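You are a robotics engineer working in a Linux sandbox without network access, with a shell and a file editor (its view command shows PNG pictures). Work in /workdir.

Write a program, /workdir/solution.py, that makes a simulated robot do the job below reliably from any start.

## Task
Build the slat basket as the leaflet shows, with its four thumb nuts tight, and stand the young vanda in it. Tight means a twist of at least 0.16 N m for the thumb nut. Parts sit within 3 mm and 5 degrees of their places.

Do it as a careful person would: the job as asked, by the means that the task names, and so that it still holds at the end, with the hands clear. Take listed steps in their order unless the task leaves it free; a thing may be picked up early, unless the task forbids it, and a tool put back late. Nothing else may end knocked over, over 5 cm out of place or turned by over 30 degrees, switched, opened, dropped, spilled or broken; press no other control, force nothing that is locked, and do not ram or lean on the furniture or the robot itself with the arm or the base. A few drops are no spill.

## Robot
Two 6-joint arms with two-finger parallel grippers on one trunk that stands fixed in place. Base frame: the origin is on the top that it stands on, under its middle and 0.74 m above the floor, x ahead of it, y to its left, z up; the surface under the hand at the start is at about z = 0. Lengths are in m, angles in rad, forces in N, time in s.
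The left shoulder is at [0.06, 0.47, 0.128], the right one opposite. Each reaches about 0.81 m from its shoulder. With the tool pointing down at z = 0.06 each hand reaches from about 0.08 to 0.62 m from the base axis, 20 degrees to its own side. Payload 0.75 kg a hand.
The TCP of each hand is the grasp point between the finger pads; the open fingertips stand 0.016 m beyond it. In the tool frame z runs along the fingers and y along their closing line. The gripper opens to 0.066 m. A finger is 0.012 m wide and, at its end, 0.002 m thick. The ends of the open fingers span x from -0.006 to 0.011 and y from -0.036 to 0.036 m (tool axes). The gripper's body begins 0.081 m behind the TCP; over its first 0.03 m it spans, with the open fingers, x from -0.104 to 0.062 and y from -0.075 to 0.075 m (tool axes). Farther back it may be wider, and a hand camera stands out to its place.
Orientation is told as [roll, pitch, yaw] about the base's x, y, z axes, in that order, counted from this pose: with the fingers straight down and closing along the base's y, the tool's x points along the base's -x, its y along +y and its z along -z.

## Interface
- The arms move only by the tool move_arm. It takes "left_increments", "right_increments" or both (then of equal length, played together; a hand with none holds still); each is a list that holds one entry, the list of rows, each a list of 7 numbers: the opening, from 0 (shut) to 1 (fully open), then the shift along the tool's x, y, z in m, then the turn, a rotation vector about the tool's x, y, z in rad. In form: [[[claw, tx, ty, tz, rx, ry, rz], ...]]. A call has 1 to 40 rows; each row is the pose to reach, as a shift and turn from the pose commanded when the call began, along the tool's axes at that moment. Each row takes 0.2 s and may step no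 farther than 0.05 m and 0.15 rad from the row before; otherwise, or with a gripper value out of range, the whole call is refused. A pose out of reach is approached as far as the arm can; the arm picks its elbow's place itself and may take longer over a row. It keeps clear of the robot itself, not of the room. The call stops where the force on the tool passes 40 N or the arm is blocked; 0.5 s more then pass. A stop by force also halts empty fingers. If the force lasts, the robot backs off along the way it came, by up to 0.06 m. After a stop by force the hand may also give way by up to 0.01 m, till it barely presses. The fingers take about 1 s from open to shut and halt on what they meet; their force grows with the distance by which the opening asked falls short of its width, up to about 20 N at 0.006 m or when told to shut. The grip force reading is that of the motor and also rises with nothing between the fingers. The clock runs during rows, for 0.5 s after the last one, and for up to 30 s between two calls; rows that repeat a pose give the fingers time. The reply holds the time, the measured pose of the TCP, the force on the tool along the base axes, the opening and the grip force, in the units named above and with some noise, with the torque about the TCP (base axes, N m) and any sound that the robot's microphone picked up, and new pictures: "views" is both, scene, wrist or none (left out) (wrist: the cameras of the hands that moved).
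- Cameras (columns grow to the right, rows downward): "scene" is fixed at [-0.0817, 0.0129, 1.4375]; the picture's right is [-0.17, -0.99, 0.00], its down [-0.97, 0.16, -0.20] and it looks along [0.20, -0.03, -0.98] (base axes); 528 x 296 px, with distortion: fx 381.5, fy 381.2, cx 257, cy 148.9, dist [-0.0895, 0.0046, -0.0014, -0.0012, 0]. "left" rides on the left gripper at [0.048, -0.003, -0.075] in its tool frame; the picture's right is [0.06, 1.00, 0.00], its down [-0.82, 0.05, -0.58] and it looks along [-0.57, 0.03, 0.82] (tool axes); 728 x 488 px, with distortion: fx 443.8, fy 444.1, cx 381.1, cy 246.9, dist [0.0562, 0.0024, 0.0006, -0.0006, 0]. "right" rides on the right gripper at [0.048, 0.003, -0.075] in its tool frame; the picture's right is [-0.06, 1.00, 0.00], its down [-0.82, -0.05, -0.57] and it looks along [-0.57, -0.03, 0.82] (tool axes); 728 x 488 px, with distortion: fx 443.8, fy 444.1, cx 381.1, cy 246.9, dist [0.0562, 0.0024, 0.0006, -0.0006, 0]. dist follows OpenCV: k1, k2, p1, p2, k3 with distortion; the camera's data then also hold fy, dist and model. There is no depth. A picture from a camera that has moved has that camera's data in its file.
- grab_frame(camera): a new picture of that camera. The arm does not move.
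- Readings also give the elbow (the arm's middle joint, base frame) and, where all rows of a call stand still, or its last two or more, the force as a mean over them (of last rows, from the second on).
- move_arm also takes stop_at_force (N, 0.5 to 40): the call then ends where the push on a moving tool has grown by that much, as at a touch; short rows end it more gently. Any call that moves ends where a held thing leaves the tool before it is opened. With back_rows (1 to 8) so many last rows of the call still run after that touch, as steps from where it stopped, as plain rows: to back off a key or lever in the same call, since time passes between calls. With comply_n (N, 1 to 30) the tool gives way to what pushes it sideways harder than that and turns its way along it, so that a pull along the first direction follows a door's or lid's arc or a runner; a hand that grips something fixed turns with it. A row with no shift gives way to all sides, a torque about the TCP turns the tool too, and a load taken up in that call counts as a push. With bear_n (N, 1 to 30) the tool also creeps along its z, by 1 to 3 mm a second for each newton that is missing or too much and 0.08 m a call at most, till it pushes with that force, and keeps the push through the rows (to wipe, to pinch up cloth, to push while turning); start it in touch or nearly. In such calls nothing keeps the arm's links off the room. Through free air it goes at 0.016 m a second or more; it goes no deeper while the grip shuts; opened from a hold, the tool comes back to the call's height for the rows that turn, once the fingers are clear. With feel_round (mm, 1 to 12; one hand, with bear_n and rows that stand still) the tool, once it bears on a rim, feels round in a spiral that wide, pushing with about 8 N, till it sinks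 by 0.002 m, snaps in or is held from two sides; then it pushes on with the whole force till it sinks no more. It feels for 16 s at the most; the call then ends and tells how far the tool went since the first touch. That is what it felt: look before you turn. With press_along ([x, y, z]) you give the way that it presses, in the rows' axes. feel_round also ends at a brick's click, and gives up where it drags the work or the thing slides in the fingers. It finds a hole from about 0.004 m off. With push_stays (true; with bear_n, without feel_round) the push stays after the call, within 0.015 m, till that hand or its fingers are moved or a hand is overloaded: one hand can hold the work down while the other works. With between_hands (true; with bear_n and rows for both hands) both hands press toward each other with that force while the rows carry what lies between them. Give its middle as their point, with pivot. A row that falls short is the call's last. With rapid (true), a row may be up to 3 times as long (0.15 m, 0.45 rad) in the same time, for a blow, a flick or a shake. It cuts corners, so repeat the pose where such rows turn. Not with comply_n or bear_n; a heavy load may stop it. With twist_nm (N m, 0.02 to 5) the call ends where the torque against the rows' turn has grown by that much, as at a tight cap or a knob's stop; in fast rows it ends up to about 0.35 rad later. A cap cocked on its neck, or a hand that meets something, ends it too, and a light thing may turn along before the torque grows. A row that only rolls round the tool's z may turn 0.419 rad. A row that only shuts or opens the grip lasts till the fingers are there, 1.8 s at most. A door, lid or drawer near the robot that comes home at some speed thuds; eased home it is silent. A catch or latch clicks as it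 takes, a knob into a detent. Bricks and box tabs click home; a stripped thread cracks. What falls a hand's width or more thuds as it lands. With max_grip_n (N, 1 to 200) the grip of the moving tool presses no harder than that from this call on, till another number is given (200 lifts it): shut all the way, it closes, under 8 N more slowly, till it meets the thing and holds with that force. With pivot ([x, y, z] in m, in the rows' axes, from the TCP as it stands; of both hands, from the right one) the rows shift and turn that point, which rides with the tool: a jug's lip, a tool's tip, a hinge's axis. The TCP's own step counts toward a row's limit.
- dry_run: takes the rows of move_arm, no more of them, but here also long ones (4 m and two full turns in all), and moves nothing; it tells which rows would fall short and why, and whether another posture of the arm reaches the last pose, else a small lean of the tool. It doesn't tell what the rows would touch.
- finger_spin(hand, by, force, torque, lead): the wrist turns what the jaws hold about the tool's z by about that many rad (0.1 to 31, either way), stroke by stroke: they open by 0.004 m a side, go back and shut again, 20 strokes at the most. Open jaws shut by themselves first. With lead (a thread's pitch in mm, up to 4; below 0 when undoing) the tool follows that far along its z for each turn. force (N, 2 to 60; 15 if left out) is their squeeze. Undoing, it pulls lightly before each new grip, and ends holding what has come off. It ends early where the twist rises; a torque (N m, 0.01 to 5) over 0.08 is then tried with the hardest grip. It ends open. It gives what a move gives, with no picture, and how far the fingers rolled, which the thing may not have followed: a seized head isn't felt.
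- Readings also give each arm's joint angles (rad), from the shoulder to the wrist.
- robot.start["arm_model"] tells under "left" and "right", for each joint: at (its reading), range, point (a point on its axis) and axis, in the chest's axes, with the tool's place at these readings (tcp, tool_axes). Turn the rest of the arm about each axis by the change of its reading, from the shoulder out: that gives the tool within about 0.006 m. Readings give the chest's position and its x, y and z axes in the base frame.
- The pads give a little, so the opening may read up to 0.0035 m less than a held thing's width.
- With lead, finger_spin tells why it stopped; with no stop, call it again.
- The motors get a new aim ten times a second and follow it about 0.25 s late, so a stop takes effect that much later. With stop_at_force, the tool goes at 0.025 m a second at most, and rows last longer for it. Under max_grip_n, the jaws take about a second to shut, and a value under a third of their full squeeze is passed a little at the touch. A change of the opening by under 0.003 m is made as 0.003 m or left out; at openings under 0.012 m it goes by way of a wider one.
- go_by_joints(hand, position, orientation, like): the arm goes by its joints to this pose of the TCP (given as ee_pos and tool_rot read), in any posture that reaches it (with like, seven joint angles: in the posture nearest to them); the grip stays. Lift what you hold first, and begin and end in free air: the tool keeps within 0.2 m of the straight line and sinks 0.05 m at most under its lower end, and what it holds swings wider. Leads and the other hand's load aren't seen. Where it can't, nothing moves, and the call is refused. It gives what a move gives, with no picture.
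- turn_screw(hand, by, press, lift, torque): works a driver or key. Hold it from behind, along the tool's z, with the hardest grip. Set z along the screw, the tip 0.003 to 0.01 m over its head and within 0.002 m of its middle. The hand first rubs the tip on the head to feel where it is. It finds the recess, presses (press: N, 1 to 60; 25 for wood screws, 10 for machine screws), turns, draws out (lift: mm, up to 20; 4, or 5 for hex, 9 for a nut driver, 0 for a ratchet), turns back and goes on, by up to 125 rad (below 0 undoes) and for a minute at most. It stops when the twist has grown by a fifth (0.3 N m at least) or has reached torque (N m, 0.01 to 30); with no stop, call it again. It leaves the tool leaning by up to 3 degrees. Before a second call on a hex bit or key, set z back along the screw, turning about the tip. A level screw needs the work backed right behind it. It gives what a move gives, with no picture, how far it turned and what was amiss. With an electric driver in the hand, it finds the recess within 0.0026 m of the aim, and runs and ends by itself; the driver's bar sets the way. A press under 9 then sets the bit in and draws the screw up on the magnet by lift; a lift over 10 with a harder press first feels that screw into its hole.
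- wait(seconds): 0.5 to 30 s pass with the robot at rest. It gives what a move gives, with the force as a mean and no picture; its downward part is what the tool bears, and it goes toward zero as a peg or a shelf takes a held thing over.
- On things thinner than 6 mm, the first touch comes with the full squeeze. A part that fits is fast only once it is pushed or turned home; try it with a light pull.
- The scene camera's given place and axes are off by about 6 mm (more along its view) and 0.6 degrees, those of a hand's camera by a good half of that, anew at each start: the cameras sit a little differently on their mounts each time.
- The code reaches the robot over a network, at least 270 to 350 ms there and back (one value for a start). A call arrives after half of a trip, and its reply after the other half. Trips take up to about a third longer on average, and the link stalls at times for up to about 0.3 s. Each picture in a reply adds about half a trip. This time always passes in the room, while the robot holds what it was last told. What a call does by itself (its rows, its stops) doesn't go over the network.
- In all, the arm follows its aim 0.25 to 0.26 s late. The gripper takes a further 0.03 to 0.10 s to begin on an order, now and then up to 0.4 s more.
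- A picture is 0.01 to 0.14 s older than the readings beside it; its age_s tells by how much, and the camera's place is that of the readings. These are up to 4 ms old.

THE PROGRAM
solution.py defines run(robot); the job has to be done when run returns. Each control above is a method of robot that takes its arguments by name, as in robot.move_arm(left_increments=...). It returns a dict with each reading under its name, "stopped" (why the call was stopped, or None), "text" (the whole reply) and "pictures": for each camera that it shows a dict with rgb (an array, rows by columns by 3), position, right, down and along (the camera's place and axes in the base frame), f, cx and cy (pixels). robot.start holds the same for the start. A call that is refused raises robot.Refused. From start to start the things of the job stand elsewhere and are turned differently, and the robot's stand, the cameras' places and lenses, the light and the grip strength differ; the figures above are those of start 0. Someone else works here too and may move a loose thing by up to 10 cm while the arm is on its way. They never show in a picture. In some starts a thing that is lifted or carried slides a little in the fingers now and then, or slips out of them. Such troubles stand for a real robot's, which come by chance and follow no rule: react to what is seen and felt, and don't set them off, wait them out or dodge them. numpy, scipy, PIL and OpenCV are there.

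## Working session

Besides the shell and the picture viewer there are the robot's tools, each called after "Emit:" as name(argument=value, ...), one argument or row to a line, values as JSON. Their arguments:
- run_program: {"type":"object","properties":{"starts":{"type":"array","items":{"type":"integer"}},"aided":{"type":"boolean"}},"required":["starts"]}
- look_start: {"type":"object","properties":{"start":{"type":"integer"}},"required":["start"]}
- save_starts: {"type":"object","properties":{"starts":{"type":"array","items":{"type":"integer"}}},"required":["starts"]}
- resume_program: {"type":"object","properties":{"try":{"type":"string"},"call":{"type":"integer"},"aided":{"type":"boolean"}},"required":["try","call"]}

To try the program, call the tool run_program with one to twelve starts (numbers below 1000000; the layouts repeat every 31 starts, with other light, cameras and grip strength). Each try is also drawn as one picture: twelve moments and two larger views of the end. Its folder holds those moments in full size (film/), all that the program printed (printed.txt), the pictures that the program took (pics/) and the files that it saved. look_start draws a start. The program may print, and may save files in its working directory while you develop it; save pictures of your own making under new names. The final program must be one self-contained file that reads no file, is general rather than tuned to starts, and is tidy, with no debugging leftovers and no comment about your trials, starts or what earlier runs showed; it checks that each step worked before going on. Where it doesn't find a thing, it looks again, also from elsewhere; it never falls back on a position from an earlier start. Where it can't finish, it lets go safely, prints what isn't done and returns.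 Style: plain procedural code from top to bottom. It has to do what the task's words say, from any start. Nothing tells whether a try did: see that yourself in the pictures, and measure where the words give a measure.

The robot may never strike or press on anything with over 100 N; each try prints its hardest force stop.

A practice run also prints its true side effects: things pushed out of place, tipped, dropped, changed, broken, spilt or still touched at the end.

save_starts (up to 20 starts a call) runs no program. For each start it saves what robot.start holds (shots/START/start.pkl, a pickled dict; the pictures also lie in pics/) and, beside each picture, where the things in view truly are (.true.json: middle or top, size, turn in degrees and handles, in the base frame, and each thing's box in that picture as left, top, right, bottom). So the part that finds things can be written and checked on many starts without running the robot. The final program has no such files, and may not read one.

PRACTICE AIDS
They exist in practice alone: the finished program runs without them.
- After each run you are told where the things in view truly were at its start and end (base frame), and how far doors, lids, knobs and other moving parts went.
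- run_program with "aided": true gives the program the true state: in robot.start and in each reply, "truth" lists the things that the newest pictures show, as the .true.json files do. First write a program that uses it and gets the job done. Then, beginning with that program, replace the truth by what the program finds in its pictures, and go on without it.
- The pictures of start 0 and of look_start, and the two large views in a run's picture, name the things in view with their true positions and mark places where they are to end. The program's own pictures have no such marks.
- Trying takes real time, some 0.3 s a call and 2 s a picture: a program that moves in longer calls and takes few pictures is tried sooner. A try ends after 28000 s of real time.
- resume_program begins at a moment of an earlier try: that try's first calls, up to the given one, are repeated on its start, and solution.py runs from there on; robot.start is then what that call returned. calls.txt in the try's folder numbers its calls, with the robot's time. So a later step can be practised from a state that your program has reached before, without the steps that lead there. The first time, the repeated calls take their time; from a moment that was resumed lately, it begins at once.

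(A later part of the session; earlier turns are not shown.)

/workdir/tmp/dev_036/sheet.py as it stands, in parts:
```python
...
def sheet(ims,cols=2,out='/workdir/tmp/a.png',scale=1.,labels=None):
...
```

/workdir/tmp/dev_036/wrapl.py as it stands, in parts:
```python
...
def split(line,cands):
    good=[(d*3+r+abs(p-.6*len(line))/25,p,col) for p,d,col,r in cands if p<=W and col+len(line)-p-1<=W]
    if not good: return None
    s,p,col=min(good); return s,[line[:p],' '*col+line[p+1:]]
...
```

Emit:
run_program(
  starts=[155,156,157,158,159,163,164,165,166,167,168,176],
)

```text
start 155: the program ran to its end; ended at 1632 s after 625 calls; force stops 0; side effects: none; picture: runs/036_start155/film.png
truly, at the start (base frame, m): dark slat middle [0.456, -0.209, 0.007], turned -1.0 degrees; dark slat middle [0.429, -0.162, 0.007], turned -1.0 degrees; pale slat middle [0.45, 0.315, 0.007], turned 154.0 degrees; pale slat middle [0.275, 0.216, 0.007], turned 0.0 degrees; pale slat middle [0.337, -0.1, 0.007], turned -16.0 degrees; pale slat middle [0.263, -0.154, 0.007], turned -1.0 degrees; dark slat middle [0.447, 0.196, 0.007], turned -7.0 degrees; dark slat middle [0.221, 0.398, 0.007], turned -175.0 degrees; pale slat middle [0.107, 0.175, 0.007], turned 157.0 degrees; pale slat middle [0.23, -0.295, 0.007], turned 178.0 degrees; pale slat middle [0.214, -0.197, 0.007], turned -3.0 degrees; pale slat middle [0.24, 0.256, 0.007], turned 1.0 degrees; hanger strap middle [0.288, 0.316, 0.03], turned -8.0 degrees; hanger strap middle [0.262, -0.249, 0.03], turned 175.0 degrees; young vanda middle [0.295, -0.412, 0.1], turned -68.0 degrees; thumb nut middle [0.375, 0.144, 0.006], turned -80.0 degrees
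truly, at the end (base frame, m): dark slat middle [0.345, -0.041, 0.063], turned -2.0 degrees; dark slat middle [0.288, 0.02, 0.021], turned -92.0 degrees; pale slat middle [0.408, 0.016, 0.049], turned 88.0 degrees; pale slat middle [0.351, 0.078, 0.035], turned 178.0 degrees; pale slat middle [0.288, 0.021, 0.077], turned -92.0 degrees; pale slat middle [0.346, -0.041, 0.035], turned -2.0 degrees; dark slat middle [0.409, 0.017, 0.021], turned -92.0 degrees; dark slat middle [0.351, 0.079, 0.063], turned -2.0 degrees; pale slat middle [0.408, 0.016, 0.077], turned 88.0 degrees; pale slat middle [0.345, -0.042, 0.091], turned 178.0 degrees; pale slat middle [0.288, 0.021, 0.049], turned 87.0 degrees; pale slat middle [0.35, 0.078, 0.091], turned -2.0 degrees; hanger strap middle [0.351, 0.079, 0.128], turned -2.0 degrees; hanger strap middle [0.347, -0.041, 0.128], turned 178.0 degrees; young vanda middle [0.353, 0.019, 0.127], turned -3.0 degrees; thumb nut middle [0.291, 0.081, 0.106], turned -11.0 degrees
The basket is built, its nuts are tight and the vanda stands in it.

start 156: the program ran to its end; ended at 1618 s after 588 calls; force stops 0; side effects: none; picture: runs/036_start156/film.png
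truly, at the start (base frame, m): dark slat middle [0.331, -0.194, 0.007], turned 3.0 degrees; dark slat middle [0.487, 0.045, 0.007], turned -91.0 degrees; pale slat middle [0.392, 0.201, 0.007], turned 179.0 degrees; pale slat middle [0.225, 0.221, 0.007], turned 169.0 degrees; pale slat middle [0.136, 0.005, 0.007], turned -59.0 degrees; pale slat middle [0.275, -0.145, 0.007], turned 1.0 degrees; dark slat middle [0.465, 0.298, 0.007], turned -124.0 degrees; dark slat middle [0.437, 0.155, 0.007], turned 8.0 degrees; pale slat middle [0.263, 0.15, 0.007], turned -2.0 degrees; pale slat middle [0.121, -0.234, 0.007], turned 28.0 degrees; pale slat middle [0.267, -0.093, 0.007], turned 0.0 degrees; pale slat middle [0.35, 0.405, 0.007], turned -121.0 degrees; hanger strap middle [0.255, 0.301, 0.03], turned 7.0 degrees; hanger strap middle [0.219, -0.363, 0.03], turned 160.0 degrees; young vanda middle [0.486, -0.393, 0.1], turned -159.0 degrees; thumb nut middle [0.222, 0.063, 0.006], turned 172.0 degrees
truly, at the end (base frame, m): dark slat middle [0.28, 0.022, 0.021], turned 85.0 degrees; dark slat middle [0.345, 0.076, 0.063], turned 175.0 degrees; pale slat middle [0.344, 0.076, 0.035], turned -5.0 degrees; pale slat middle [0.399, 0.011, 0.049], turned 85.0 degrees; pale slat middle [0.334, -0.042, 0.091], turned 175.0 degrees; pale slat middle [0.28, 0.022, 0.077], turned 85.0 degrees; dark slat middle [0.333, -0.043, 0.063], turned -5.0 degrees; dark slat middle [0.399, 0.011, 0.021], turned 85.0 degrees; pale slat middle [0.344, 0.076, 0.091], turned -5.0 degrees; pale slat middle [0.334, -0.043, 0.035], turned 175.0 degrees; pale slat middle [0.28, 0.022, 0.049], turned 85.0 degrees; pale slat middle [0.399, 0.011, 0.077], turned 85.0 degrees; hanger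 strap middle [0.345, 0.077, 0.128], turned -5.0 degrees; hanger strap middle [0.333, -0.044, 0.128], turned -5.0 degrees; young vanda middle [0.334, 0.017, 0.127], turned 174.0 degrees; thumb nut middle [0.285, 0.082, 0.106], turned -15.0 degrees
The basket is built, its nuts are tight and the vanda stands in it.

start 157: the program ran to its end; ended at 2259 s after 867 calls; force stops 0; side effects: none; picture: runs/036_start157/film.png
truly, at the start (base frame, m): dark slat middle [0.27, -0.413, 0.007], turned 31.0 degrees; dark slat middle [0.477, -0.018, 0.007], turned -89.0 degrees; pale slat middle [0.383, 0.281, 0.007], turned 86.0 degrees; pale slat middle [0.252, 0.066, 0.007], turned -88.0 degrees; pale slat middle [0.451, -0.338, 0.007], turned -76.0 degrees; pale slat middle [0.156, -0.08, 0.007], turned 4.0 degrees; dark slat middle [0.441, 0.16, 0.007], turned -12.0 degrees; dark slat middle [0.443, 0.088, 0.007], turned 2.0 degrees; pale slat middle [0.255, 0.36, 0.007], turned -156.0 degrees; pale slat middle [0.402, -0.207, 0.007], turned 178.0 degrees; pale slat middle [0.284, -0.148, 0.007], turned -12.0 degrees; pale slat middle [0.528, 0.324, 0.007], turned 2.0 degrees; hanger strap middle [0.278, 0.264, 0.03], turned 0.0 degrees; hanger strap middle [0.246, -0.264, 0.03], turned -3.0 degrees; young vanda middle [0.536, -0.375, 0.1], turned 96.0 degrees; thumb nut middle [0.484, 0.232, 0.006], turned 58.0 degrees
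truly, at the end (base frame, m): dark slat middle [0.407, 0.0, 0.021], turned 92.0 degrees; dark slat middle [0.348, -0.061, 0.063], turned 1.0 degrees; pale slat middle [0.286, -0.002, 0.077], turned 91.0 degrees; pale slat middle [0.345, 0.059, 0.035], turned -179.0 degrees; pale slat middle [0.348, -0.061, 0.091], turned 2.0 degrees; pale slat middle [0.348, -0.061, 0.035], turned 1.0 degrees; dark slat middle [0.287, -0.003, 0.021], turned -88.0 degrees; dark slat middle [0.345, 0.059, 0.063], turned -178.0 degrees; pale slat middle [0.345, 0.059, 0.091], turned 2.0 degrees; pale slat middle [0.406, 0.0, 0.049], turned 92.0 degrees; pale slat middle [0.406, 0.0, 0.077], turned 91.0 degrees; pale slat middle [0.287, -0.002, 0.049], turned -89.0 degrees; hanger strap middle [0.346, 0.058, 0.128], turned -178.0 degrees; hanger strap middle [0.348, -0.062, 0.128], turned -178.0 degrees; young vanda middle [0.355, -0.005, 0.127], turned 0.0 degrees; thumb nut middle [0.285, 0.057, 0.106], turned -125.0 degrees
The basket is built, its nuts are tight and the vanda stands in it.

start 158: the program ran to its end; ended at 1819 s after 666 calls; force stops 0; side effects: none; picture: runs/036_start158/film.png
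truly, at the start (base frame, m): dark slat middle [0.404, -0.119, 0.007], turned -7.0 degrees; dark slat middle [0.357, -0.29, 0.007], turned -77.0 degrees; pale slat middle [0.461, 0.308, 0.007], turned 3.0 degrees; pale slat middle [0.171, 0.057, 0.007], turned 90.0 degrees; pale slat middle [0.443, -0.056, 0.007], turned -1.0 degrees; pale slat middle [0.22, -0.091, 0.007], turned -159.0 degrees; dark slat middle [0.439, 0.257, 0.007], turned 9.0 degrees; dark slat middle [0.373, 0.196, 0.007], turned 5.0 degrees; pale slat middle [0.486, 0.422, 0.007], turned -10.0 degrees; pale slat middle [0.376, -0.021, 0.007], turned 1.0 degrees; pale slat middle [0.233, -0.188, 0.007], turned 168.0 degrees; pale slat middle [0.225, 0.403, 0.007], turned 2.0 degrees; hanger strap middle [0.29, 0.309, 0.03], turned 125.0 degrees; young vanda middle [0.574, -0.287, 0.1], turned 73.0 degrees; thumb nut middle [0.102, 0.082, 0.006], turned -54.0 degrees; thumb nut middle [0.484, 0.201, 0.006], turned -13.0 degrees
truly, at the end (base frame, m): dark slat middle [0.339, 0.164, 0.063], turned 179.0 degrees; dark slat middle [0.336, 0.044, 0.063], turned -1.0 degrees; pale slat middle [0.339, 0.165, 0.035], turned 178.0 degrees; pale slat middle [0.396, 0.103, 0.049], turned -91.0 degrees; pale slat middle [0.339, 0.164, 0.091], turned 179.0 degrees; pale slat middle [0.278, 0.106, 0.049], turned -91.0 degrees; dark slat middle [0.277, 0.106, 0.021], turned -92.0 degrees; dark slat middle [0.397, 0.103, 0.021], turned -92.0 degrees; pale slat middle [0.336, 0.045, 0.035], turned -1.0 degrees; pale slat middle [0.335, 0.045, 0.091], turned 179.0 degrees; pale slat middle [0.277, 0.105, 0.077], turned 88.0 degrees; pale slat middle [0.397, 0.103, 0.077], turned -92.0 degrees; hanger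 strap middle [0.335, 0.044, 0.127], turned -1.0 degrees; hanger strap middle [0.339, 0.165, 0.127], turned 179.0 degrees; young vanda middle [0.333, 0.104, 0.127], turned 178.0 degrees; thumb nut middle [0.399, 0.163, 0.106], turned 93.0 degrees
The basket is built, its nuts are tight and the vanda stands in it.

start 159: the program ran to its end; ended at 1679 s after 597 calls; force stops 0; side effects: none; picture: runs/036_start159/film.png
truly, at the start (base frame, m): dark slat middle [0.414, -0.163, 0.007], turned 1.0 degrees; dark slat middle [0.349, -0.096, 0.007], turned -2.0 degrees; pale slat middle [0.35, 0.291, 0.007], turned 77.0 degrees; pale slat middle [0.127, 0.245, 0.007], turned 6.0 degrees; pale slat middle [0.383, -0.049, 0.007], turned -4.0 degrees; pale slat middle [0.126, -0.085, 0.007], turned -172.0 degrees; dark slat middle [0.432, 0.389, 0.007], turned -102.0 degrees; dark slat middle [0.42, 0.058, 0.007], turned -101.0 degrees; pale slat middle [0.315, 0.488, 0.007], turned 11.0 degrees; pale slat middle [0.234, -0.143, 0.007], turned -10.0 degrees; pale slat middle [0.167, -0.315, 0.007], turned -7.0 degrees; pale slat middle [0.198, 0.31, 0.007], turned 4.0 degrees; hanger strap middle [0.202, 0.358, 0.03], turned -5.0 degrees; hanger strap middle [0.194, -0.194, 0.03], turned 5.0 degrees; young vanda middle [0.514, -0.281, 0.1], turned -54.0 degrees; thumb nut middle [0.105, 0.177, 0.006], turned -55.0 degrees
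truly, at the end (base frame, m): dark slat middle [0.306, 0.025, 0.063], turned 1.0 degrees; dark slat middle [0.305, 0.144, 0.063], turned -179.0 degrees; pale slat middle [0.366, 0.085, 0.049], turned -89.0 degrees; pale slat middle [0.305, 0.144, 0.035], turned 0.0 degrees; pale slat middle [0.306, 0.025, 0.035], turned -179.0 degrees; pale slat middle [0.366, 0.084, 0.077], turned 90.0 degrees; dark slat middle [0.246, 0.085, 0.021], turned 91.0 degrees; dark slat middle [0.366, 0.085, 0.021], turned 90.0 degrees; pale slat middle [0.246, 0.084, 0.049], turned -90.0 degrees; pale slat middle [0.246, 0.084, 0.077], turned 90.0 degrees; pale slat middle [0.306, 0.024, 0.091], turned -180.0 degrees; pale slat middle [0.306, 0.144, 0.091], turned -180.0 degrees; hanger strap middle [0.306, 0.146, 0.127], turned 0.0 degrees; hanger strap middle [0.307, 0.025, 0.128], turned -180.0 degrees; young vanda middle [0.514, -0.281, 0.1], turned -54.0 degrees; thumb nut middle [0.366, 0.145, 0.106], turned 105.0 degrees
Not done: 1 of 4 thumb nuts to screw tight.
Not done: 1 of 1 vanda to stand in the basket.

start 163: the program ran to its end; ended at 1818 s after 672 calls; force stops 0; side effects: none; picture: runs/036_start163/film.png
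truly, at the start (base frame, m): dark slat middle [0.408, -0.192, 0.007], turned 3.0 degrees; dark slat middle [0.392, -0.147, 0.007], turned -4.0 degrees; pale slat middle [0.441, 0.209, 0.007], turned 16.0 degrees; pale slat middle [0.275, 0.214, 0.007], turned -4.0 degrees; pale slat middle [0.442, -0.091, 0.007], turned 4.0 degrees; pale slat middle [0.412, -0.244, 0.007], turned -174.0 degrees; dark slat middle [0.485, 0.312, 0.007], turned -165.0 degrees; dark slat middle [0.241, 0.402, 0.007], turned -25.0 degrees; pale slat middle [0.269, 0.153, 0.007], turned -5.0 degrees; pale slat middle [0.16, -0.288, 0.007], turned 67.0 degrees; pale slat middle [0.193, -0.107, 0.007], turned 15.0 degrees; pale slat middle [0.11, 0.205, 0.007], turned -105.0 degrees; hanger strap middle [0.274, 0.282, 0.03], turned -5.0 degrees; hanger strap middle [0.345, -0.402, 0.03], turned 159.0 degrees; young vanda middle [0.578, -0.329, 0.1], turned 85.0 degrees; thumb nut middle [0.199, 0.098, 0.006], turned 79.0 degrees
truly, at the end (base frame, m): dark slat middle [0.33, -0.032, 0.063], turned -4.0 degrees; dark slat middle [0.275, 0.031, 0.021], turned 85.0 degrees; pale slat middle [0.394, 0.024, 0.077], turned -94.0 degrees; pale slat middle [0.394, 0.023, 0.049], turned -94.0 degrees; pale slat middle [0.275, 0.032, 0.077], turned -94.0 degrees; pale slat middle [0.275, 0.032, 0.049], turned -94.0 degrees; dark slat middle [0.395, 0.024, 0.021], turned 86.0 degrees; dark slat middle [0.339, 0.087, 0.063], turned -4.0 degrees; pale slat middle [0.339, 0.088, 0.091], turned -4.0 degrees; pale slat middle [0.33, -0.033, 0.091], turned -4.0 degrees; pale slat middle [0.331, -0.032, 0.035], turned 176.0 degrees; pale slat middle [0.339, 0.087, 0.035], turned 176.0 degrees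; hanger strap middle [0.34, 0.086, 0.128], turned -4.0 degrees; hanger strap middle [0.331, -0.032, 0.128], turned 176.0 degrees; young vanda middle [0.34, 0.027, 0.127], turned -4.0 degrees; thumb nut middle [0.399, 0.083, 0.106], turned -159.0 degrees
The basket is built, its nuts are tight and the vanda stands in it.

start 164: the program ran to its end; ended at 1682 s after 642 calls; force stops 0; side effects: none; picture: runs/036_start164/film.png
truly, at the start (base frame, m): dark slat middle [0.502, -0.323, 0.007], turned -1.0 degrees; dark slat middle [0.447, -0.277, 0.007], turned 7.0 degrees; pale slat middle [0.399, 0.149, 0.007], turned 6.0 degrees; pale slat middle [0.486, 0.283, 0.007], turned 164.0 degrees; pale slat middle [0.438, -0.226, 0.007], turned -3.0 degrees; pale slat middle [0.244, -0.264, 0.007], turned -3.0 degrees; dark slat middle [0.444, 0.101, 0.007], turned 2.0 degrees; dark slat middle [0.4, 0.047, 0.007], turned 1.0 degrees; pale slat middle [0.135, 0.071, 0.007], turned 55.0 degrees; pale slat middle [0.255, -0.31, 0.007], turned -1.0 degrees; pale slat middle [0.183, -0.181, 0.007], turned 20.0 degrees; pale slat middle [0.192, 0.321, 0.007], turned -62.0 degrees; hanger strap middle [0.204, 0.186, 0.03], turned -171.0 degrees; hanger strap middle [0.279, -0.439, 0.03], turned 159.0 degrees; young vanda middle [0.516, -0.436, 0.1], turned -137.0 degrees; thumb nut middle [0.23, -0.057, 0.006], turned -67.0 degrees
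truly, at the end (base frame, m): dark slat middle [0.276, -0.092, 0.021], turned 88.0 degrees; dark slat middle [0.396, -0.097, 0.021], turned 88.0 degrees; pale slat middle [0.277, -0.092, 0.077], turned -92.0 degrees; pale slat middle [0.339, -0.036, 0.091], turned 178.0 degrees; pale slat middle [0.334, -0.155, 0.035], turned -2.0 degrees; pale slat middle [0.339, -0.036, 0.035], turned -2.0 degrees; dark slat middle [0.339, -0.035, 0.063], turned -2.0 degrees; dark slat middle [0.334, -0.155, 0.063], turned -3.0 degrees; pale slat middle [0.396, -0.097, 0.077], turned 87.0 degrees; pale slat middle [0.277, -0.092, 0.049], turned 88.0 degrees; pale slat middle [0.396, -0.097, 0.049], turned -92.0 degrees; pale slat middle [0.333, -0.156, 0.091], turned -2.0 degrees; hanger strap middle [0.339, -0.034, 0.128], turned -2.0 degrees; hanger strap middle [0.333, -0.154, 0.127], turned 178.0 degrees; young vanda middle [0.332, -0.095, 0.127], turned 177.0 degrees; thumb nut middle [0.274, -0.153, 0.106], turned 44.0 degrees
The basket is built, its nuts are tight and the vanda stands in it.

start 165: the program ran to its end; ended at 1824 s after 659 calls; force stops 0; side effects: none; picture: runs/036_start165/film.png
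truly, at the start (base frame, m): dark slat middle [0.448, -0.242, 0.007], turned -9.0 degrees; dark slat middle [0.441, -0.165, 0.007], turned 3.0 degrees; pale slat middle [0.464, 0.364, 0.007], turned 76.0 degrees; pale slat middle [0.224, 0.214, 0.007], turned -5.0 degrees; pale slat middle [0.5, -0.022, 0.007], turned -81.0 degrees; pale slat middle [0.239, -0.186, 0.007], turned -2.0 degrees; dark slat middle [0.447, 0.175, 0.007], turned 175.0 degrees; dark slat middle [0.374, 0.372, 0.007], turned -60.0 degrees; pale slat middle [0.222, 0.158, 0.007], turned 4.0 degrees; pale slat middle [0.247, -0.293, 0.007], turned 178.0 degrees; pale slat middle [0.335, -0.108, 0.007], turned -13.0 degrees; pale slat middle [0.224, 0.277, 0.007], turned -4.0 degrees; hanger strap middle [0.228, 0.363, 0.03], turned -172.0 degrees; hanger strap middle [0.212, -0.365, 0.03], turned 13.0 degrees; young vanda middle [0.487, -0.375, 0.1], turned -37.0 degrees; thumb nut middle [0.138, 0.087, 0.006], turned -91.0 degrees
truly, at the end (base frame, m): dark slat middle [0.343, -0.047, 0.063], turned 177.0 degrees; dark slat middle [0.287, 0.017, 0.021], turned -92.0 degrees; pale slat middle [0.343, -0.046, 0.091], turned 177.0 degrees; pale slat middle [0.406, 0.01, 0.077], turned 87.0 degrees; pale slat middle [0.35, 0.072, 0.091], turned 177.0 degrees; pale slat middle [0.288, 0.016, 0.049], turned 87.0 degrees; dark slat middle [0.408, 0.01, 0.021], turned 87.0 degrees; dark slat middle [0.35, 0.073, 0.063], turned -3.0 degrees; pale slat middle [0.351, 0.073, 0.035], turned -3.0 degrees; pale slat middle [0.344, -0.047, 0.035], turned 177.0 degrees; pale slat middle [0.287, 0.016, 0.077], turned 87.0 degrees; pale slat middle [0.407, 0.009, 0.049], turned -93.0 degrees;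 hanger strap middle [0.351, 0.074, 0.127], turned -3.0 degrees; hanger strap middle [0.344, -0.048, 0.128], turned -3.0 degrees; young vanda middle [0.353, 0.013, 0.127], turned -2.0 degrees; thumb nut middle [0.41, 0.07, 0.106], turned 76.0 degrees
The basket is built, its nuts are tight and the vanda stands in it.

start 166: the program ran to its end; ended at 1714 s after 640 calls; force stops 0; side effects: none; picture: runs/036_start166/film.png
truly, at the start (base frame, m): dark slat middle [0.505, -0.388, 0.007], turned 175.0 degrees; dark slat middle [0.446, -0.197, 0.007], turned -2.0 degrees; pale slat middle [0.441, 0.236, 0.007], turned -9.0 degrees; pale slat middle [0.206, 0.324, 0.007], turned 173.0 degrees; pale slat middle [0.43, -0.13, 0.007], turned 8.0 degrees; pale slat middle [0.181, -0.178, 0.007], turned 2.0 degrees; dark slat middle [0.415, 0.173, 0.007], turned 1.0 degrees; dark slat middle [0.389, 0.12, 0.007], turned -16.0 degrees; pale slat middle [0.157, -0.045, 0.007], turned 87.0 degrees; pale slat middle [0.245, -0.263, 0.007], turned 0.0 degrees; pale slat middle [0.241, -0.024, 0.007], turned -85.0 degrees; pale slat middle [0.258, 0.178, 0.007], turned -81.0 degrees; hanger strap middle [0.436, 0.347, 0.03], turned -67.0 degrees; hanger strap middle [0.198, -0.306, 0.03], turned 179.0 degrees; young vanda middle [0.444, -0.317, 0.1], turned 0.0 degrees; thumb nut middle [0.332, 0.236, 0.006], turned -80.0 degrees
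truly, at the end (base frame, m): dark slat middle [0.352, 0.059, 0.063], turned -1.0 degrees; dark slat middle [0.35, -0.061, 0.063], turned 179.0 degrees; pale slat middle [0.352, 0.059, 0.035], turned 179.0 degrees; pale slat middle [0.291, 0.001, 0.077], turned -91.0 degrees; pale slat middle [0.411, -0.003, 0.049], turned -91.0 degrees; pale slat middle [0.351, -0.061, 0.035], turned -1.0 degrees; dark slat middle [0.412, -0.002, 0.021], turned 89.0 degrees; dark slat middle [0.291, 0.0, 0.021], turned -91.0 degrees; pale slat middle [0.35, -0.062, 0.091], turned -1.0 degrees; pale slat middle [0.411, -0.002, 0.077], turned -91.0 degrees; pale slat middle [0.352, 0.06, 0.091], turned -1.0 degrees; pale slat middle [0.292, 0.0, 0.049], turned -91.0 degrees; hanger strap middle [0.353, 0.058, 0.127], turned 179.0 degrees; hanger strap middle [0.35, -0.06, 0.128], turned 179.0 degrees; young vanda middle [0.357, -0.001, 0.127], turned -2.0 degrees; thumb nut middle [0.292, 0.06, 0.106], turned 87.0 degrees
The basket is built, its nuts are tight and the vanda stands in it.

start 167: the program ran to its end; ended at 1917 s after 705 calls; force stops 0; side effects: none; picture: runs/036_start167/film.png
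truly, at the start (base frame, m): dark slat middle [0.387, -0.047, 0.007], turned -6.0 degrees; dark slat middle [0.385, -0.116, 0.007], turned -4.0 degrees; pale slat middle [0.459, 0.323, 0.007], turned -84.0 degrees; pale slat middle [0.243, 0.257, 0.007], turned 7.0 degrees; pale slat middle [0.285, -0.353, 0.007], turned -31.0 degrees; pale slat middle [0.129, -0.102, 0.007], turned 2.0 degrees; dark slat middle [0.063, 0.186, 0.007], turned 78.0 degrees; dark slat middle [0.393, 0.214, 0.007], turned 0.0 degrees; pale slat middle [0.226, 0.196, 0.007], turned -10.0 degrees; pale slat middle [0.292, -0.161, 0.007], turned 3.0 degrees; pale slat middle [0.16, -0.027, 0.007], turned -6.0 degrees; pale slat middle [0.24, 0.307, 0.007], turned 1.0 degrees; hanger strap middle [0.342, 0.398, 0.03], turned 129.0 degrees; hanger strap middle [0.512, -0.323, 0.03], turned 172.0 degrees; young vanda middle [0.473, -0.229, 0.1], turned 11.0 degrees; thumb nut middle [0.227, 0.36, 0.006], turned -128.0 degrees
truly, at the end (base frame, m): dark slat middle [0.302, 0.149, 0.063], turned 1.0 degrees; dark slat middle [0.304, 0.029, 0.063], turned 1.0 degrees; pale slat middle [0.363, 0.091, 0.077], turned 91.0 degrees; pale slat middle [0.363, 0.09, 0.049], turned 91.0 degrees; pale slat middle [0.303, 0.15, 0.091], turned -179.0 degrees; pale slat middle [0.243, 0.088, 0.077], turned -89.0 degrees; dark slat middle [0.363, 0.09, 0.021], turned 91.0 degrees; dark slat middle [0.243, 0.087, 0.021], turned 92.0 degrees; pale slat middle [0.244, 0.087, 0.049], turned -89.0 degrees; pale slat middle [0.305, 0.029, 0.035], turned -179.0 degrees; pale slat middle [0.305, 0.028, 0.091], turned 1.0 degrees; pale slat middle [0.302, 0.148, 0.035], turned -179.0 degrees; hanger strap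 middle [0.305, 0.03, 0.128], turned 1.0 degrees; hanger strap middle [0.303, 0.148, 0.128], turned -179.0 degrees; young vanda middle [0.3, 0.088, 0.127], turned 180.0 degrees; thumb nut middle [0.365, 0.03, 0.106], turned 73.0 degrees
The basket is built, its nuts are tight and the vanda stands in it.

start 168: the program ran to its end; ended at 1544 s after 583 calls; force stops 0; side effects: none; picture: runs/036_start168/film.png
truly, at the start (base frame, m): dark slat middle [0.447, 0.08, 0.007], turned 1.0 degrees; dark slat middle [0.44, -0.007, 0.007], turned -3.0 degrees; pale slat middle [0.42, 0.509, 0.007], turned -152.0 degrees; pale slat middle [0.251, 0.36, 0.007], turned 5.0 degrees; pale slat middle [0.44, -0.08, 0.007], turned -29.0 degrees; pale slat middle [0.222, -0.01, 0.007], turned 3.0 degrees; dark slat middle [0.233, 0.557, 0.007], turned -60.0 degrees; dark slat middle [0.433, 0.343, 0.007], turned 7.0 degrees; pale slat middle [0.224, 0.302, 0.007], turned -14.0 degrees; pale slat middle [0.263, -0.052, 0.007], turned 1.0 degrees; pale slat middle [0.192, 0.07, 0.007], turned -1.0 degrees; pale slat middle [0.268, 0.412, 0.007], turned 1.0 degrees; hanger strap middle [0.259, 0.451, 0.03], turned 5.0 degrees; hanger strap middle [0.202, -0.134, 0.03], turned 143.0 degrees; young vanda middle [0.559, -0.197, 0.1], turned 0.0 degrees; thumb nut middle [0.139, 0.359, 0.006], turned 36.0 degrees
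truly, at the end (base frame, m): dark slat middle [0.29, 0.174, 0.021], turned 90.0 degrees; dark slat middle [0.349, 0.114, 0.063], turned 0.0 degrees; pale slat middle [0.29, 0.174, 0.077], turned -90.0 degrees; pale slat middle [0.351, 0.234, 0.035], turned 0.0 degrees; pale slat middle [0.35, 0.115, 0.091], turned 0.0 degrees; pale slat middle [0.291, 0.174, 0.049], turned -90.0 degrees; dark slat middle [0.351, 0.234, 0.063], turned -180.0 degrees; dark slat middle [0.41, 0.174, 0.021], turned -90.0 degrees; pale slat middle [0.41, 0.173, 0.049], turned 90.0 degrees; pale slat middle [0.41, 0.174, 0.077], turned 90.0 degrees; pale slat middle [0.35, 0.115, 0.035], turned 0.0 degrees; pale slat middle [0.351, 0.235, 0.091], turned 0.0 degrees; hanger strap middle [0.35, 0.113, 0.128], turned 0.0 degrees; hanger strap middle [0.351, 0.233, 0.128], turned 180.0 degrees; young vanda middle [0.355, 0.173, 0.127], turned 0.0 degrees; thumb nut middle [0.29, 0.114, 0.106], turned -123.0 degrees
The basket is built, its nuts are tight and the vanda stands in it.

start 176: the program ran to its end; ended at 1806 s after 656 calls; force stops 0; side effects: none; picture: runs/036_start176/film.png
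truly, at the start (base frame, m): dark slat middle [0.557, -0.222, 0.007], turned -3.0 degrees; dark slat middle [0.445, -0.165, 0.007], turned -6.0 degrees; pale slat middle [0.472, 0.265, 0.007], turned 1.0 degrees; pale slat middle [0.275, 0.211, 0.007], turned 7.0 degrees; pale slat middle [0.411, -0.376, 0.007], turned -176.0 degrees; pale slat middle [0.263, -0.154, 0.007], turned -1.0 degrees; dark slat middle [0.363, 0.155, 0.007], turned 7.0 degrees; dark slat middle [0.455, 0.383, 0.007], turned 8.0 degrees; pale slat middle [0.253, 0.283, 0.007], turned 164.0 degrees; pale slat middle [0.285, -0.246, 0.007], turned -13.0 degrees; pale slat middle [0.152, -0.038, 0.007], turned 23.0 degrees; pale slat middle [0.259, 0.433, 0.007], turned 145.0 degrees; hanger strap middle [0.156, 0.092, 0.03], turned 86.0 degrees; hanger strap middle [0.133, -0.246, 0.03], turned 115.0 degrees; young vanda middle [0.471, -0.294, 0.1], turned -173.0 degrees; thumb nut middle [0.493, -0.02, 0.006], turned 131.0 degrees
truly, at the end (base frame, m): dark slat middle [0.345, 0.079, 0.063], turned 178.0 degrees; dark slat middle [0.282, 0.022, 0.021], turned -92.0 degrees; pale slat middle [0.402, 0.016, 0.049], turned -93.0 degrees; pale slat middle [0.344, 0.079, 0.035], turned -2.0 degrees; pale slat middle [0.282, 0.022, 0.077], turned -93.0 degrees; pale slat middle [0.339, -0.04, 0.035], turned -2.0 degrees; dark slat middle [0.401, 0.016, 0.021], turned -92.0 degrees; dark slat middle [0.339, -0.041, 0.063], turned -2.0 degrees; pale slat middle [0.401, 0.017, 0.077], turned 88.0 degrees; pale slat middle [0.282, 0.022, 0.049], turned 87.0 degrees; pale slat middle [0.339, -0.042, 0.091], turned 177.0 degrees; pale slat middle [0.344, 0.078, 0.091], turned -2.0 degrees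; hanger strap middle [0.344, 0.08, 0.127], turned -2.0 degrees; hanger strap middle [0.339, -0.04, 0.127], turned 177.0 degrees; young vanda middle [0.337, 0.019, 0.127], turned 177.0 degrees; thumb nut middle [0.404, 0.076, 0.106], turned 141.0 degrees
The basket is built, its nuts are tight and the vanda stands in it.
```

```bash
cd /workdir; cmp solution.py tmp/built_036.py && echo same; ls runs/036_start157 runs/036_start157/film; python3 - <<'E'
import numpy as np
D={155:([(.345,-.041),(.288,.02),(.408,.016),(.351,.078),(.288,.021),(.346,-.041),(.409,.017),(.351,.079),(.408,.016),(.345,-.042),(.288,.021),(.35,.078)],(.353,.019,-3),-2),
156:([(.28,.022),(.345,.076),(.344,.076),(.399,.011),(.334,-.042),(.28,.022),(.333,-.043),(.399,.011),(.344,.076),(.334,-.043),(.28,.022),(.399,.011)],(.334,.017,174),-5),
157:([(.407,0),(.348,-.061),(.286,-.002),(.345,.059),(.348,-.061),(.348,-.061),(.287,-.003),(.345,.059),(.345,.059),(.406,0),(.406,0),(.287,-.002)],(.355,-.005,0),1.5),
158:([(.339,.164),(.336,.044),(.339,.165),(.396,.103),(.339,.164),(.278,.106),(.277,.106),(.397,.103),(.336,.045),(.335,.045),(.277,.105),(.397,.103)],(.333,.104,178),-1.5),
163:([(.33,-.032),(.275,.031),(.394,.024),(.394,.023),(.275,.032),(.275,.032),(.395,.024),(.339,.087),(.339,.088),(.33,-.033),(.331,-.032),(.339,.087)],(.34,.027,-4),-4),
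164:([(.276,-.092),(.396,-.097),(.277,-.092),(.339,-.036),(.334,-.155),(.339,-.036),(.339,-.035),(.334,-.155),(.396,-.097),(.277,-.092),(.396,-.097),(.333,-.156)],(.332,-.095,177),-2),
165:([(.343,-.047),(.287,.017),(.343,-.046),(.406,.01),(.35,.072),(.288,.016),(.408,.01),(.35,.073),(.351,.073),(.344,-.047),(.287,.016),(.407,.009)],(.353,.013,-2),-3),
166:([(.352,.059),(.35,-.061),(.352,.059),(.291,.001),(.411,-.003),(.351,-.061),(.412,-.002),(.291,0),(.35,-.062),(.411,-.002),(.352,.06),(.292,0)],(.357,-.001,-2),-1),
167:([(.302,.149),(.304,.029),(.363,.091),(.363,.09),(.303,.15),(.243,.088),(.363,.09),(.243,.087),(.244,.087),(.305,.029),(.305,.028),(.302,.148)],(.3,.088,180),1),
168:([(.29,.174),(.349,.114),(.29,.174),(.351,.234),(.35,.115),(.291,.174),(.351,.234),(.41,.174),(.41,.173),(.41,.174),(.35,.115),(.351,.235)],(.355,.173,0),0),
176:([(.345,.079),(.282,.022),(.402,.016),(.344,.079),(.282,.022),(.339,-.04),(.401,.016),(.339,-.041),(.401,.017),(.282,.022),(.339,-.042),(.344,.078)],(.337,.019,177),-2)}
for k,(S,(x,y,a),b) in D.items():
    c=np.mean(S,0); e=(np.array([x,y])-.0045*np.array([np.cos(np.radians(a)),np.sin(np.radians(a))])-c)*1000
    print(k,e.round(1),np.hypot(*e).round(1),'deg',(a-b+90)%180-90)
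E
```

```text
same
runs/036_start157:
calls.txt
film
film.png
pics
printed.txt
solution.py

runs/036_start157/film:
00_0s.png
01_56s.png
02_118s.png
03_199s.png
04_311s.png
05_491s.png
06_801s.png
07_989s.png
08_1225s.png
09_1519s.png
10_1880s.png
11_2259s.png
155 [0.4 0.7] 0.8 deg -1
156 [-0.8 -0.1] 0.8 deg -1
157 [ 4.  -3.9] 5.6 deg -1.5
158 [ 0.3 -0.6] 0.7 deg -0.5
163 [ 0.8 -0.3] 0.9 deg 0
164 [ 0.2 -0.2] 0.3 deg -1
165 [1.5 0.2] 1.5 deg 1
166 [1.3 0.2] 1.3 deg -1
167 [ 1.2 -0.8] 1.4 deg -1
168 [ 0.2 -1.2] 1.2 deg 0
176 [-0.2 -0.2] 0.3 deg -1
```

View /workdir/runs/036_start157/film.png

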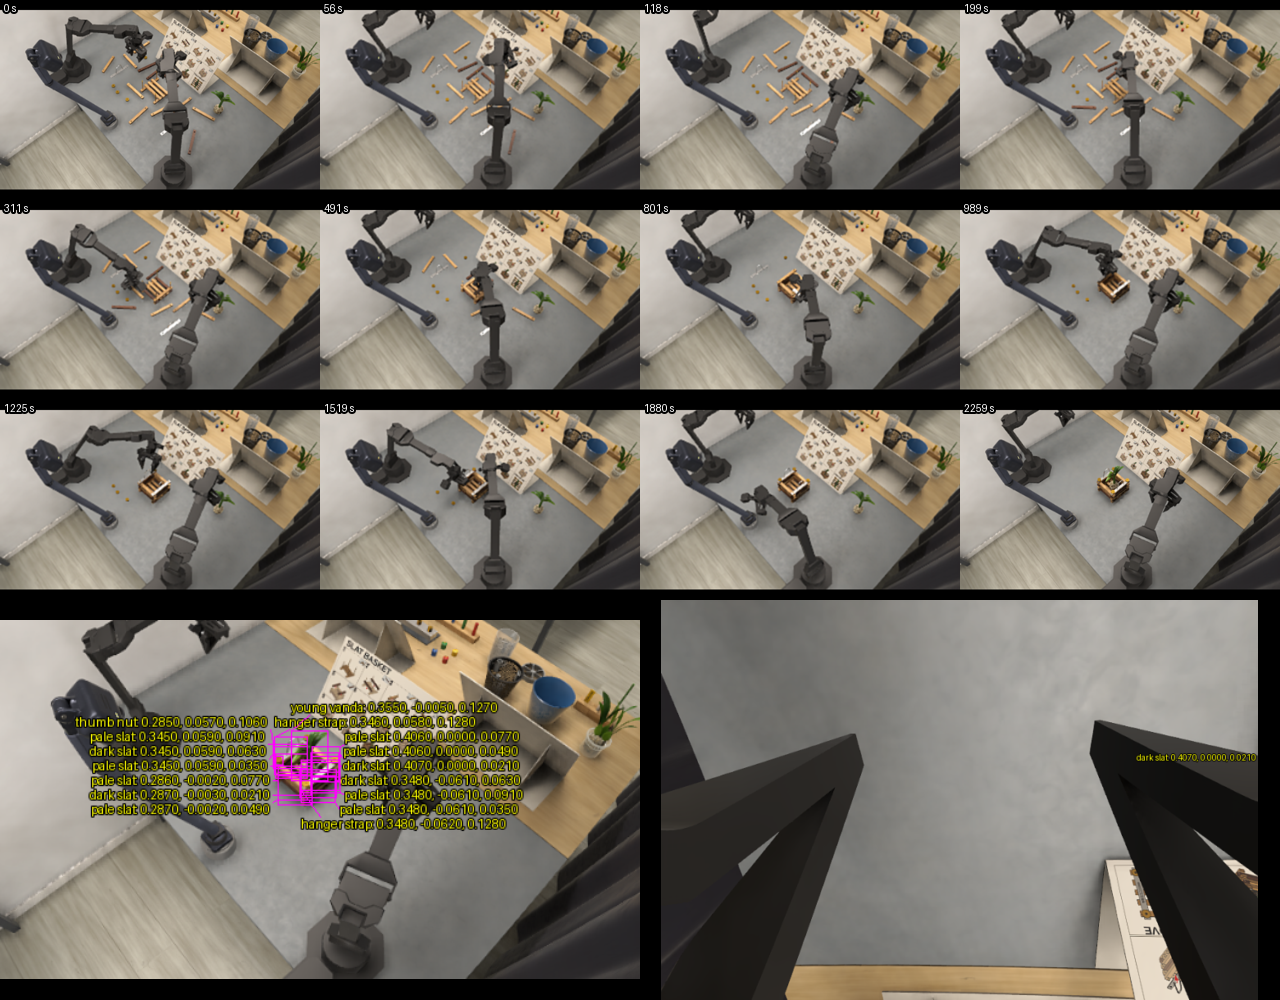

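View /workdir/runs/036_start159/film.png

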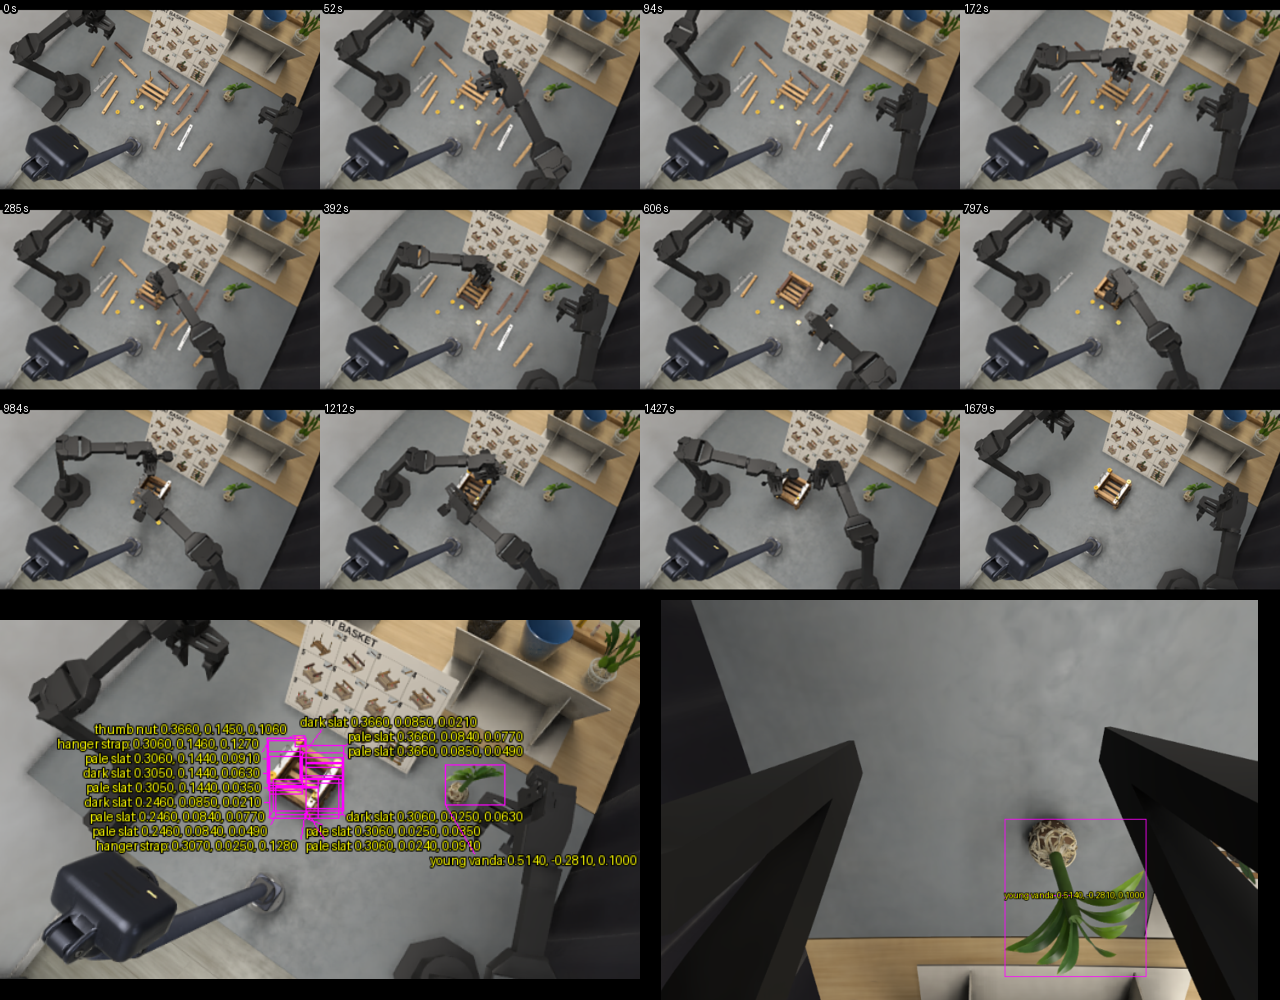

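```bash
cd /workdir; cat dev/sheet.py; ls runs/036_start159/pics/*.png | tail -60 | xargs -n1 basename | tr '\n' ' '; echo; ls runs/036_start157/pics/*.png | tail -20 | xargs -n1 basename | tr '\n' ' '; echo; sed -n '520,597p' runs/036_start159/calls.txt | awk '{printf "%s:%s%s ", $1,$2,($4=="move_arm"?"":"J")}'; cat > tmp/ps.py <<'E'
import sys,glob,cv2,os; sys.path.insert(0,'/workdir/dev')
from sheet import sheet
run,a,b,cols,scale=sys.argv[1],int(sys.argv[2]),int(sys.argv[3]),int(sys.argv[4]),float(sys.argv[5])
F=sorted(glob.glob(f'/workdir/runs/{run}/pics/*.png'),key=lambda f:int(os.path.basename(f).split('_')[0]))
F=F[a:b or None]
sheet([cv2.imread(f)[...,::-1] for f in F],cols,'/workdir/tmp/a.png',labels=[os.path.basename(f)[:-4] for f in F],scale=scale)
E
python3 tmp/ps.py 036_start159 -54 -24 6 .42
```

```text
import sys,pickle,numpy as np,cv2
def sheet(ims,cols=2,out='/workdir/tmp/a.png',scale=1.,labels=None):
    ims=[cv2.resize(i,None,fx=scale,fy=scale,interpolation=cv2.INTER_AREA if scale<1 else cv2.INTER_CUBIC) if scale!=1 else i.copy() for i in ims]
    h=max(i.shape[0] for i in ims); w=max(i.shape[1] for i in ims); rows=(len(ims)+cols-1)//cols
    W=np.zeros((rows*h,cols*w,3),np.uint8)
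    for k,i in enumerate(ims):
        i=np.ascontiguousarray(i)
        if i.ndim==2: i=np.dstack([i]*3)
        if labels: cv2.putText(i,str(labels[k]),(4,16),0,.55,(255,255,0),2)
        W[k//cols*h:k//cols*h+i.shape[0],k%cols*w:k%cols*w+i.shape[1]]=i
    cv2.imwrite(out,W[...,::-1])
if __name__=='__main__':
    L=pickle.load(open(sys.argv[1]+'/log.pkl','rb')); out=sys.argv[2]
    ims=[];lab=[]
    for k in map(int,sys.argv[3:]):
        for c,p in L[k][1]['pictures'].items(): ims.append(p['rgb']); lab.append(f'{k} {c}')
    sheet(ims,2,f'/workdir/tmp/{out}.png',labels=lab)
479_left.png 480_left.png 481_left.png 483_left.png 488_left.png 490_left.png 497_left.png 502_left.png 504_left.png 515_left.png 522_left.png 525_left.png 528_left.png 530_left.png 532_left.png 535_left.png 539_left.png 541_left.png 543_left.png 547_left.png 551_left.png 563_left.png 566_left.png 571_left.png 572_left.png 578_left.png 583_left.png 584_left.png 587_left.png 594_left.png 597_left.png 599_left.png 602_left.png 605_left.png 607_left.png 610_left.png 612_left.png 615_left.png 619_left.png 621_left.png 625_left.png 635_left.png 636_left.png 637_left.png 639_left.png 640_left.png 641_left.png 642_left.png 644_left.png 645_left.png 646_left.png 647_left.png 648_left.png 650_right.png 652_right.png 653_right.png 654_right.png 655_right.png 657_left.png 658_left.png 
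871_right.png 876_right.png 886_right.png 887_right.png 888_right.png 890_right.png 895_right.png 901_right.png 902_right.png 903_right.png 905_right.png 910_right.png 917_right.png 918_right.png 919_right.png 921_right.png 926_right.png 932_right.png 933_right.png 934_right.png 
520:1385.1 521:1387.2 522:1388.9 523:1390.6 524:1392.9 525:1396.4 526:1399.8 527:1401.1 528:1402.2 529:1404.7 530:1409.8 531:1411.3 532:1413.2 533:1414.7 534:1416.7 535:1418.6 536:1427.1 537:1429.2 538:1437.6 539:1439.7 540:1441.8 541:1450.3 542:1452.4 543:1454.5 544:1463.0 545:1465.1 546:1473.8 547:1475.9 548:1478.0 549:1486.7 550:1488.8 551:1497.5 552:1499.7 553:1508.4 554:1510.5 555:1512.6 556:1514.8 557:1516.5 558:1518.5 559:1520.6 560:1521.7 561:1523.8 562:1525.6 563:1527.2 564:1529.4 565:1531.4 566:1533.5 567:1534.7 568:1536.1 569:1537.9 570:1539.4 571:1541.7 572:1543.6 573:1548.0 574:1551.0 575:1553.9 576:1560.3 577:1565.4 578:1570.5 579:1575.1 580:1583.3 581:1587.9 582:1595.7 583:1600.5 584:1606.0 585:1609.9 586:1617.9 587:1622.9 588:1627.6 589:1633.5 590:1639.7 591:1645.8 592:1651.2 593:1657.2 594:1661.0 595:1665.9 596:1670.0 597:1679.1 
```

View /workdir/tmp/a.png

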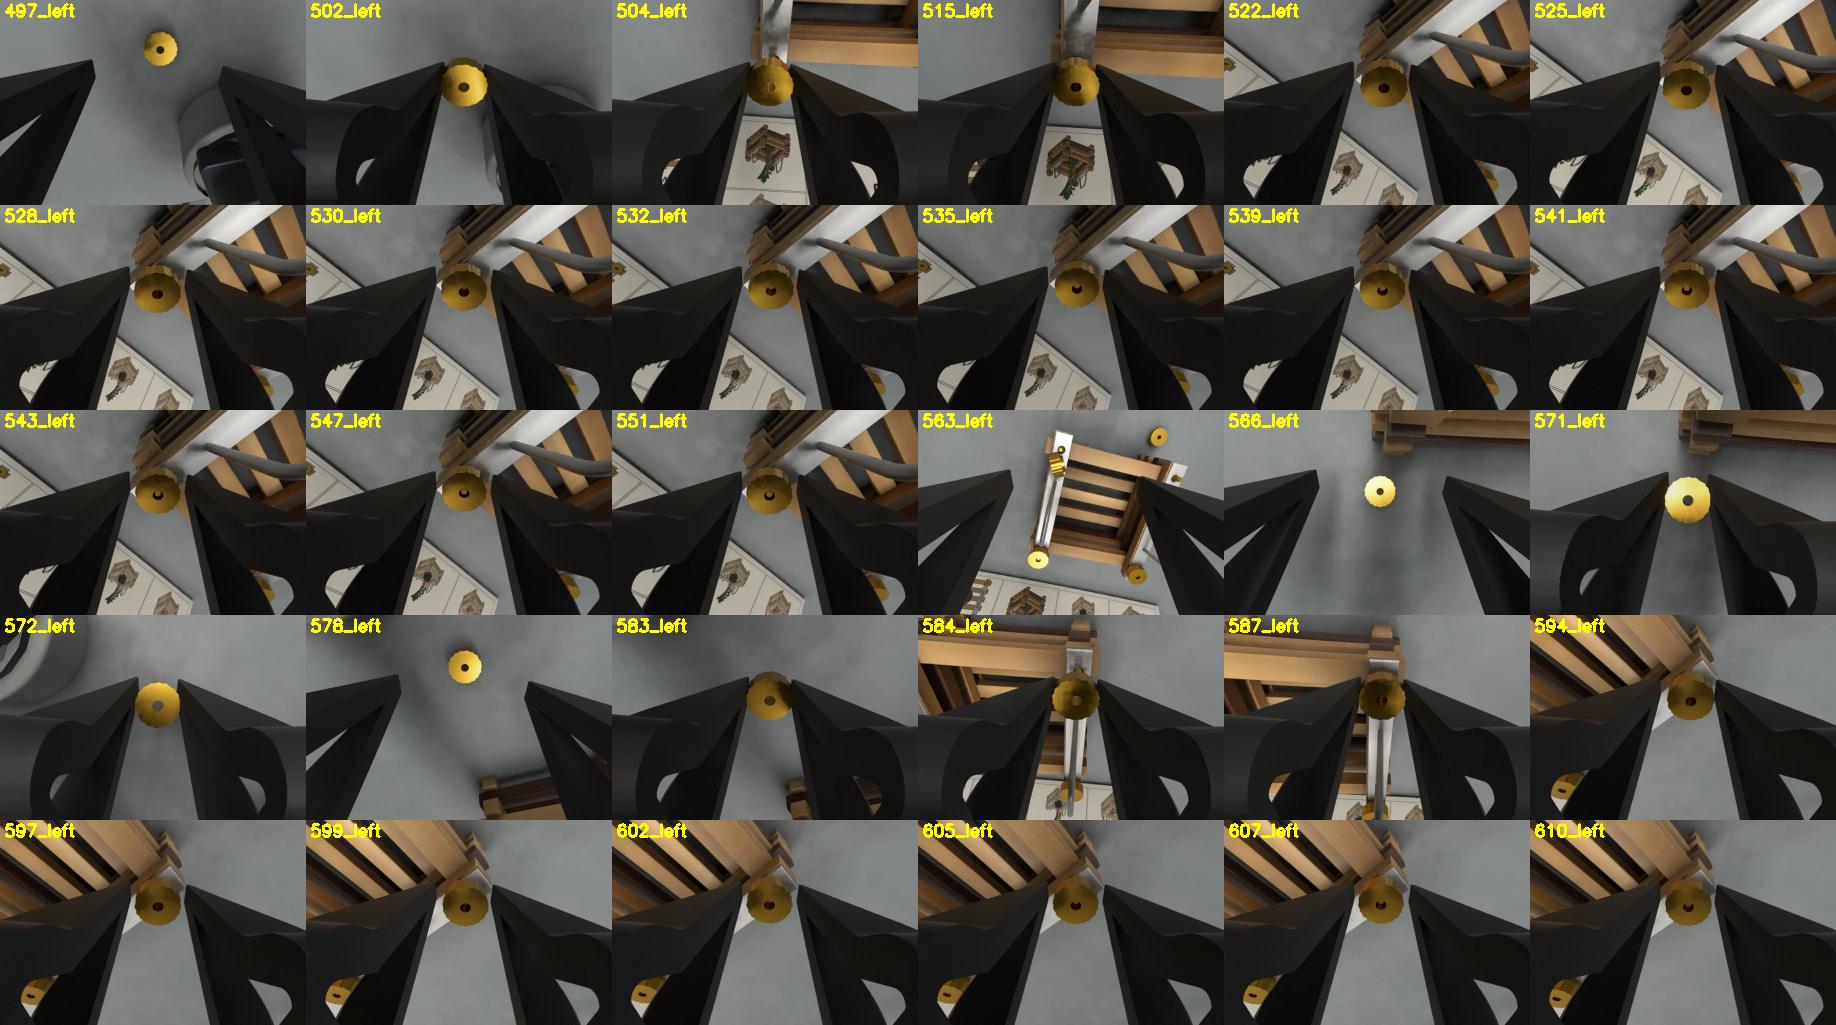

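```bash
cd /workdir; cat > tmp/pn.py <<'E'
import sys,glob,cv2,os; sys.path.insert(0,'/workdir/dev')
from sheet import sheet
run,cols,scale=sys.argv[1],int(sys.argv[2]),float(sys.argv[3])
F=[glob.glob(f'/workdir/runs/{run}/pics/{int(n):03d}_*.png')[0] for n in sys.argv[4:]]
sheet([cv2.imread(f)[...,::-1] for f in F],cols,'/workdir/tmp/a.png',labels=[os.path.basename(f)[:-4] for f in F],scale=scale)
E
ls runs/036_start159/pics/*.png | tail -72 | head -14 | xargs -n1 basename | tr '\n' ' '; python3 tmp/pn.py 036_start159 4 .6 $(ls runs/036_start159/pics/*.png | tail -65 | head -11 | xargs -n1 basename | cut -c1-3) 563 635 636 637 639
```

```text
438_left.png 440_left.png 443_left.png 447_left.png 451_left.png 454_left.png 457_left.png 467_left.png 468_left.png 473_left.png 474_left.png 478_left.png 479_left.png 480_left.png 
```

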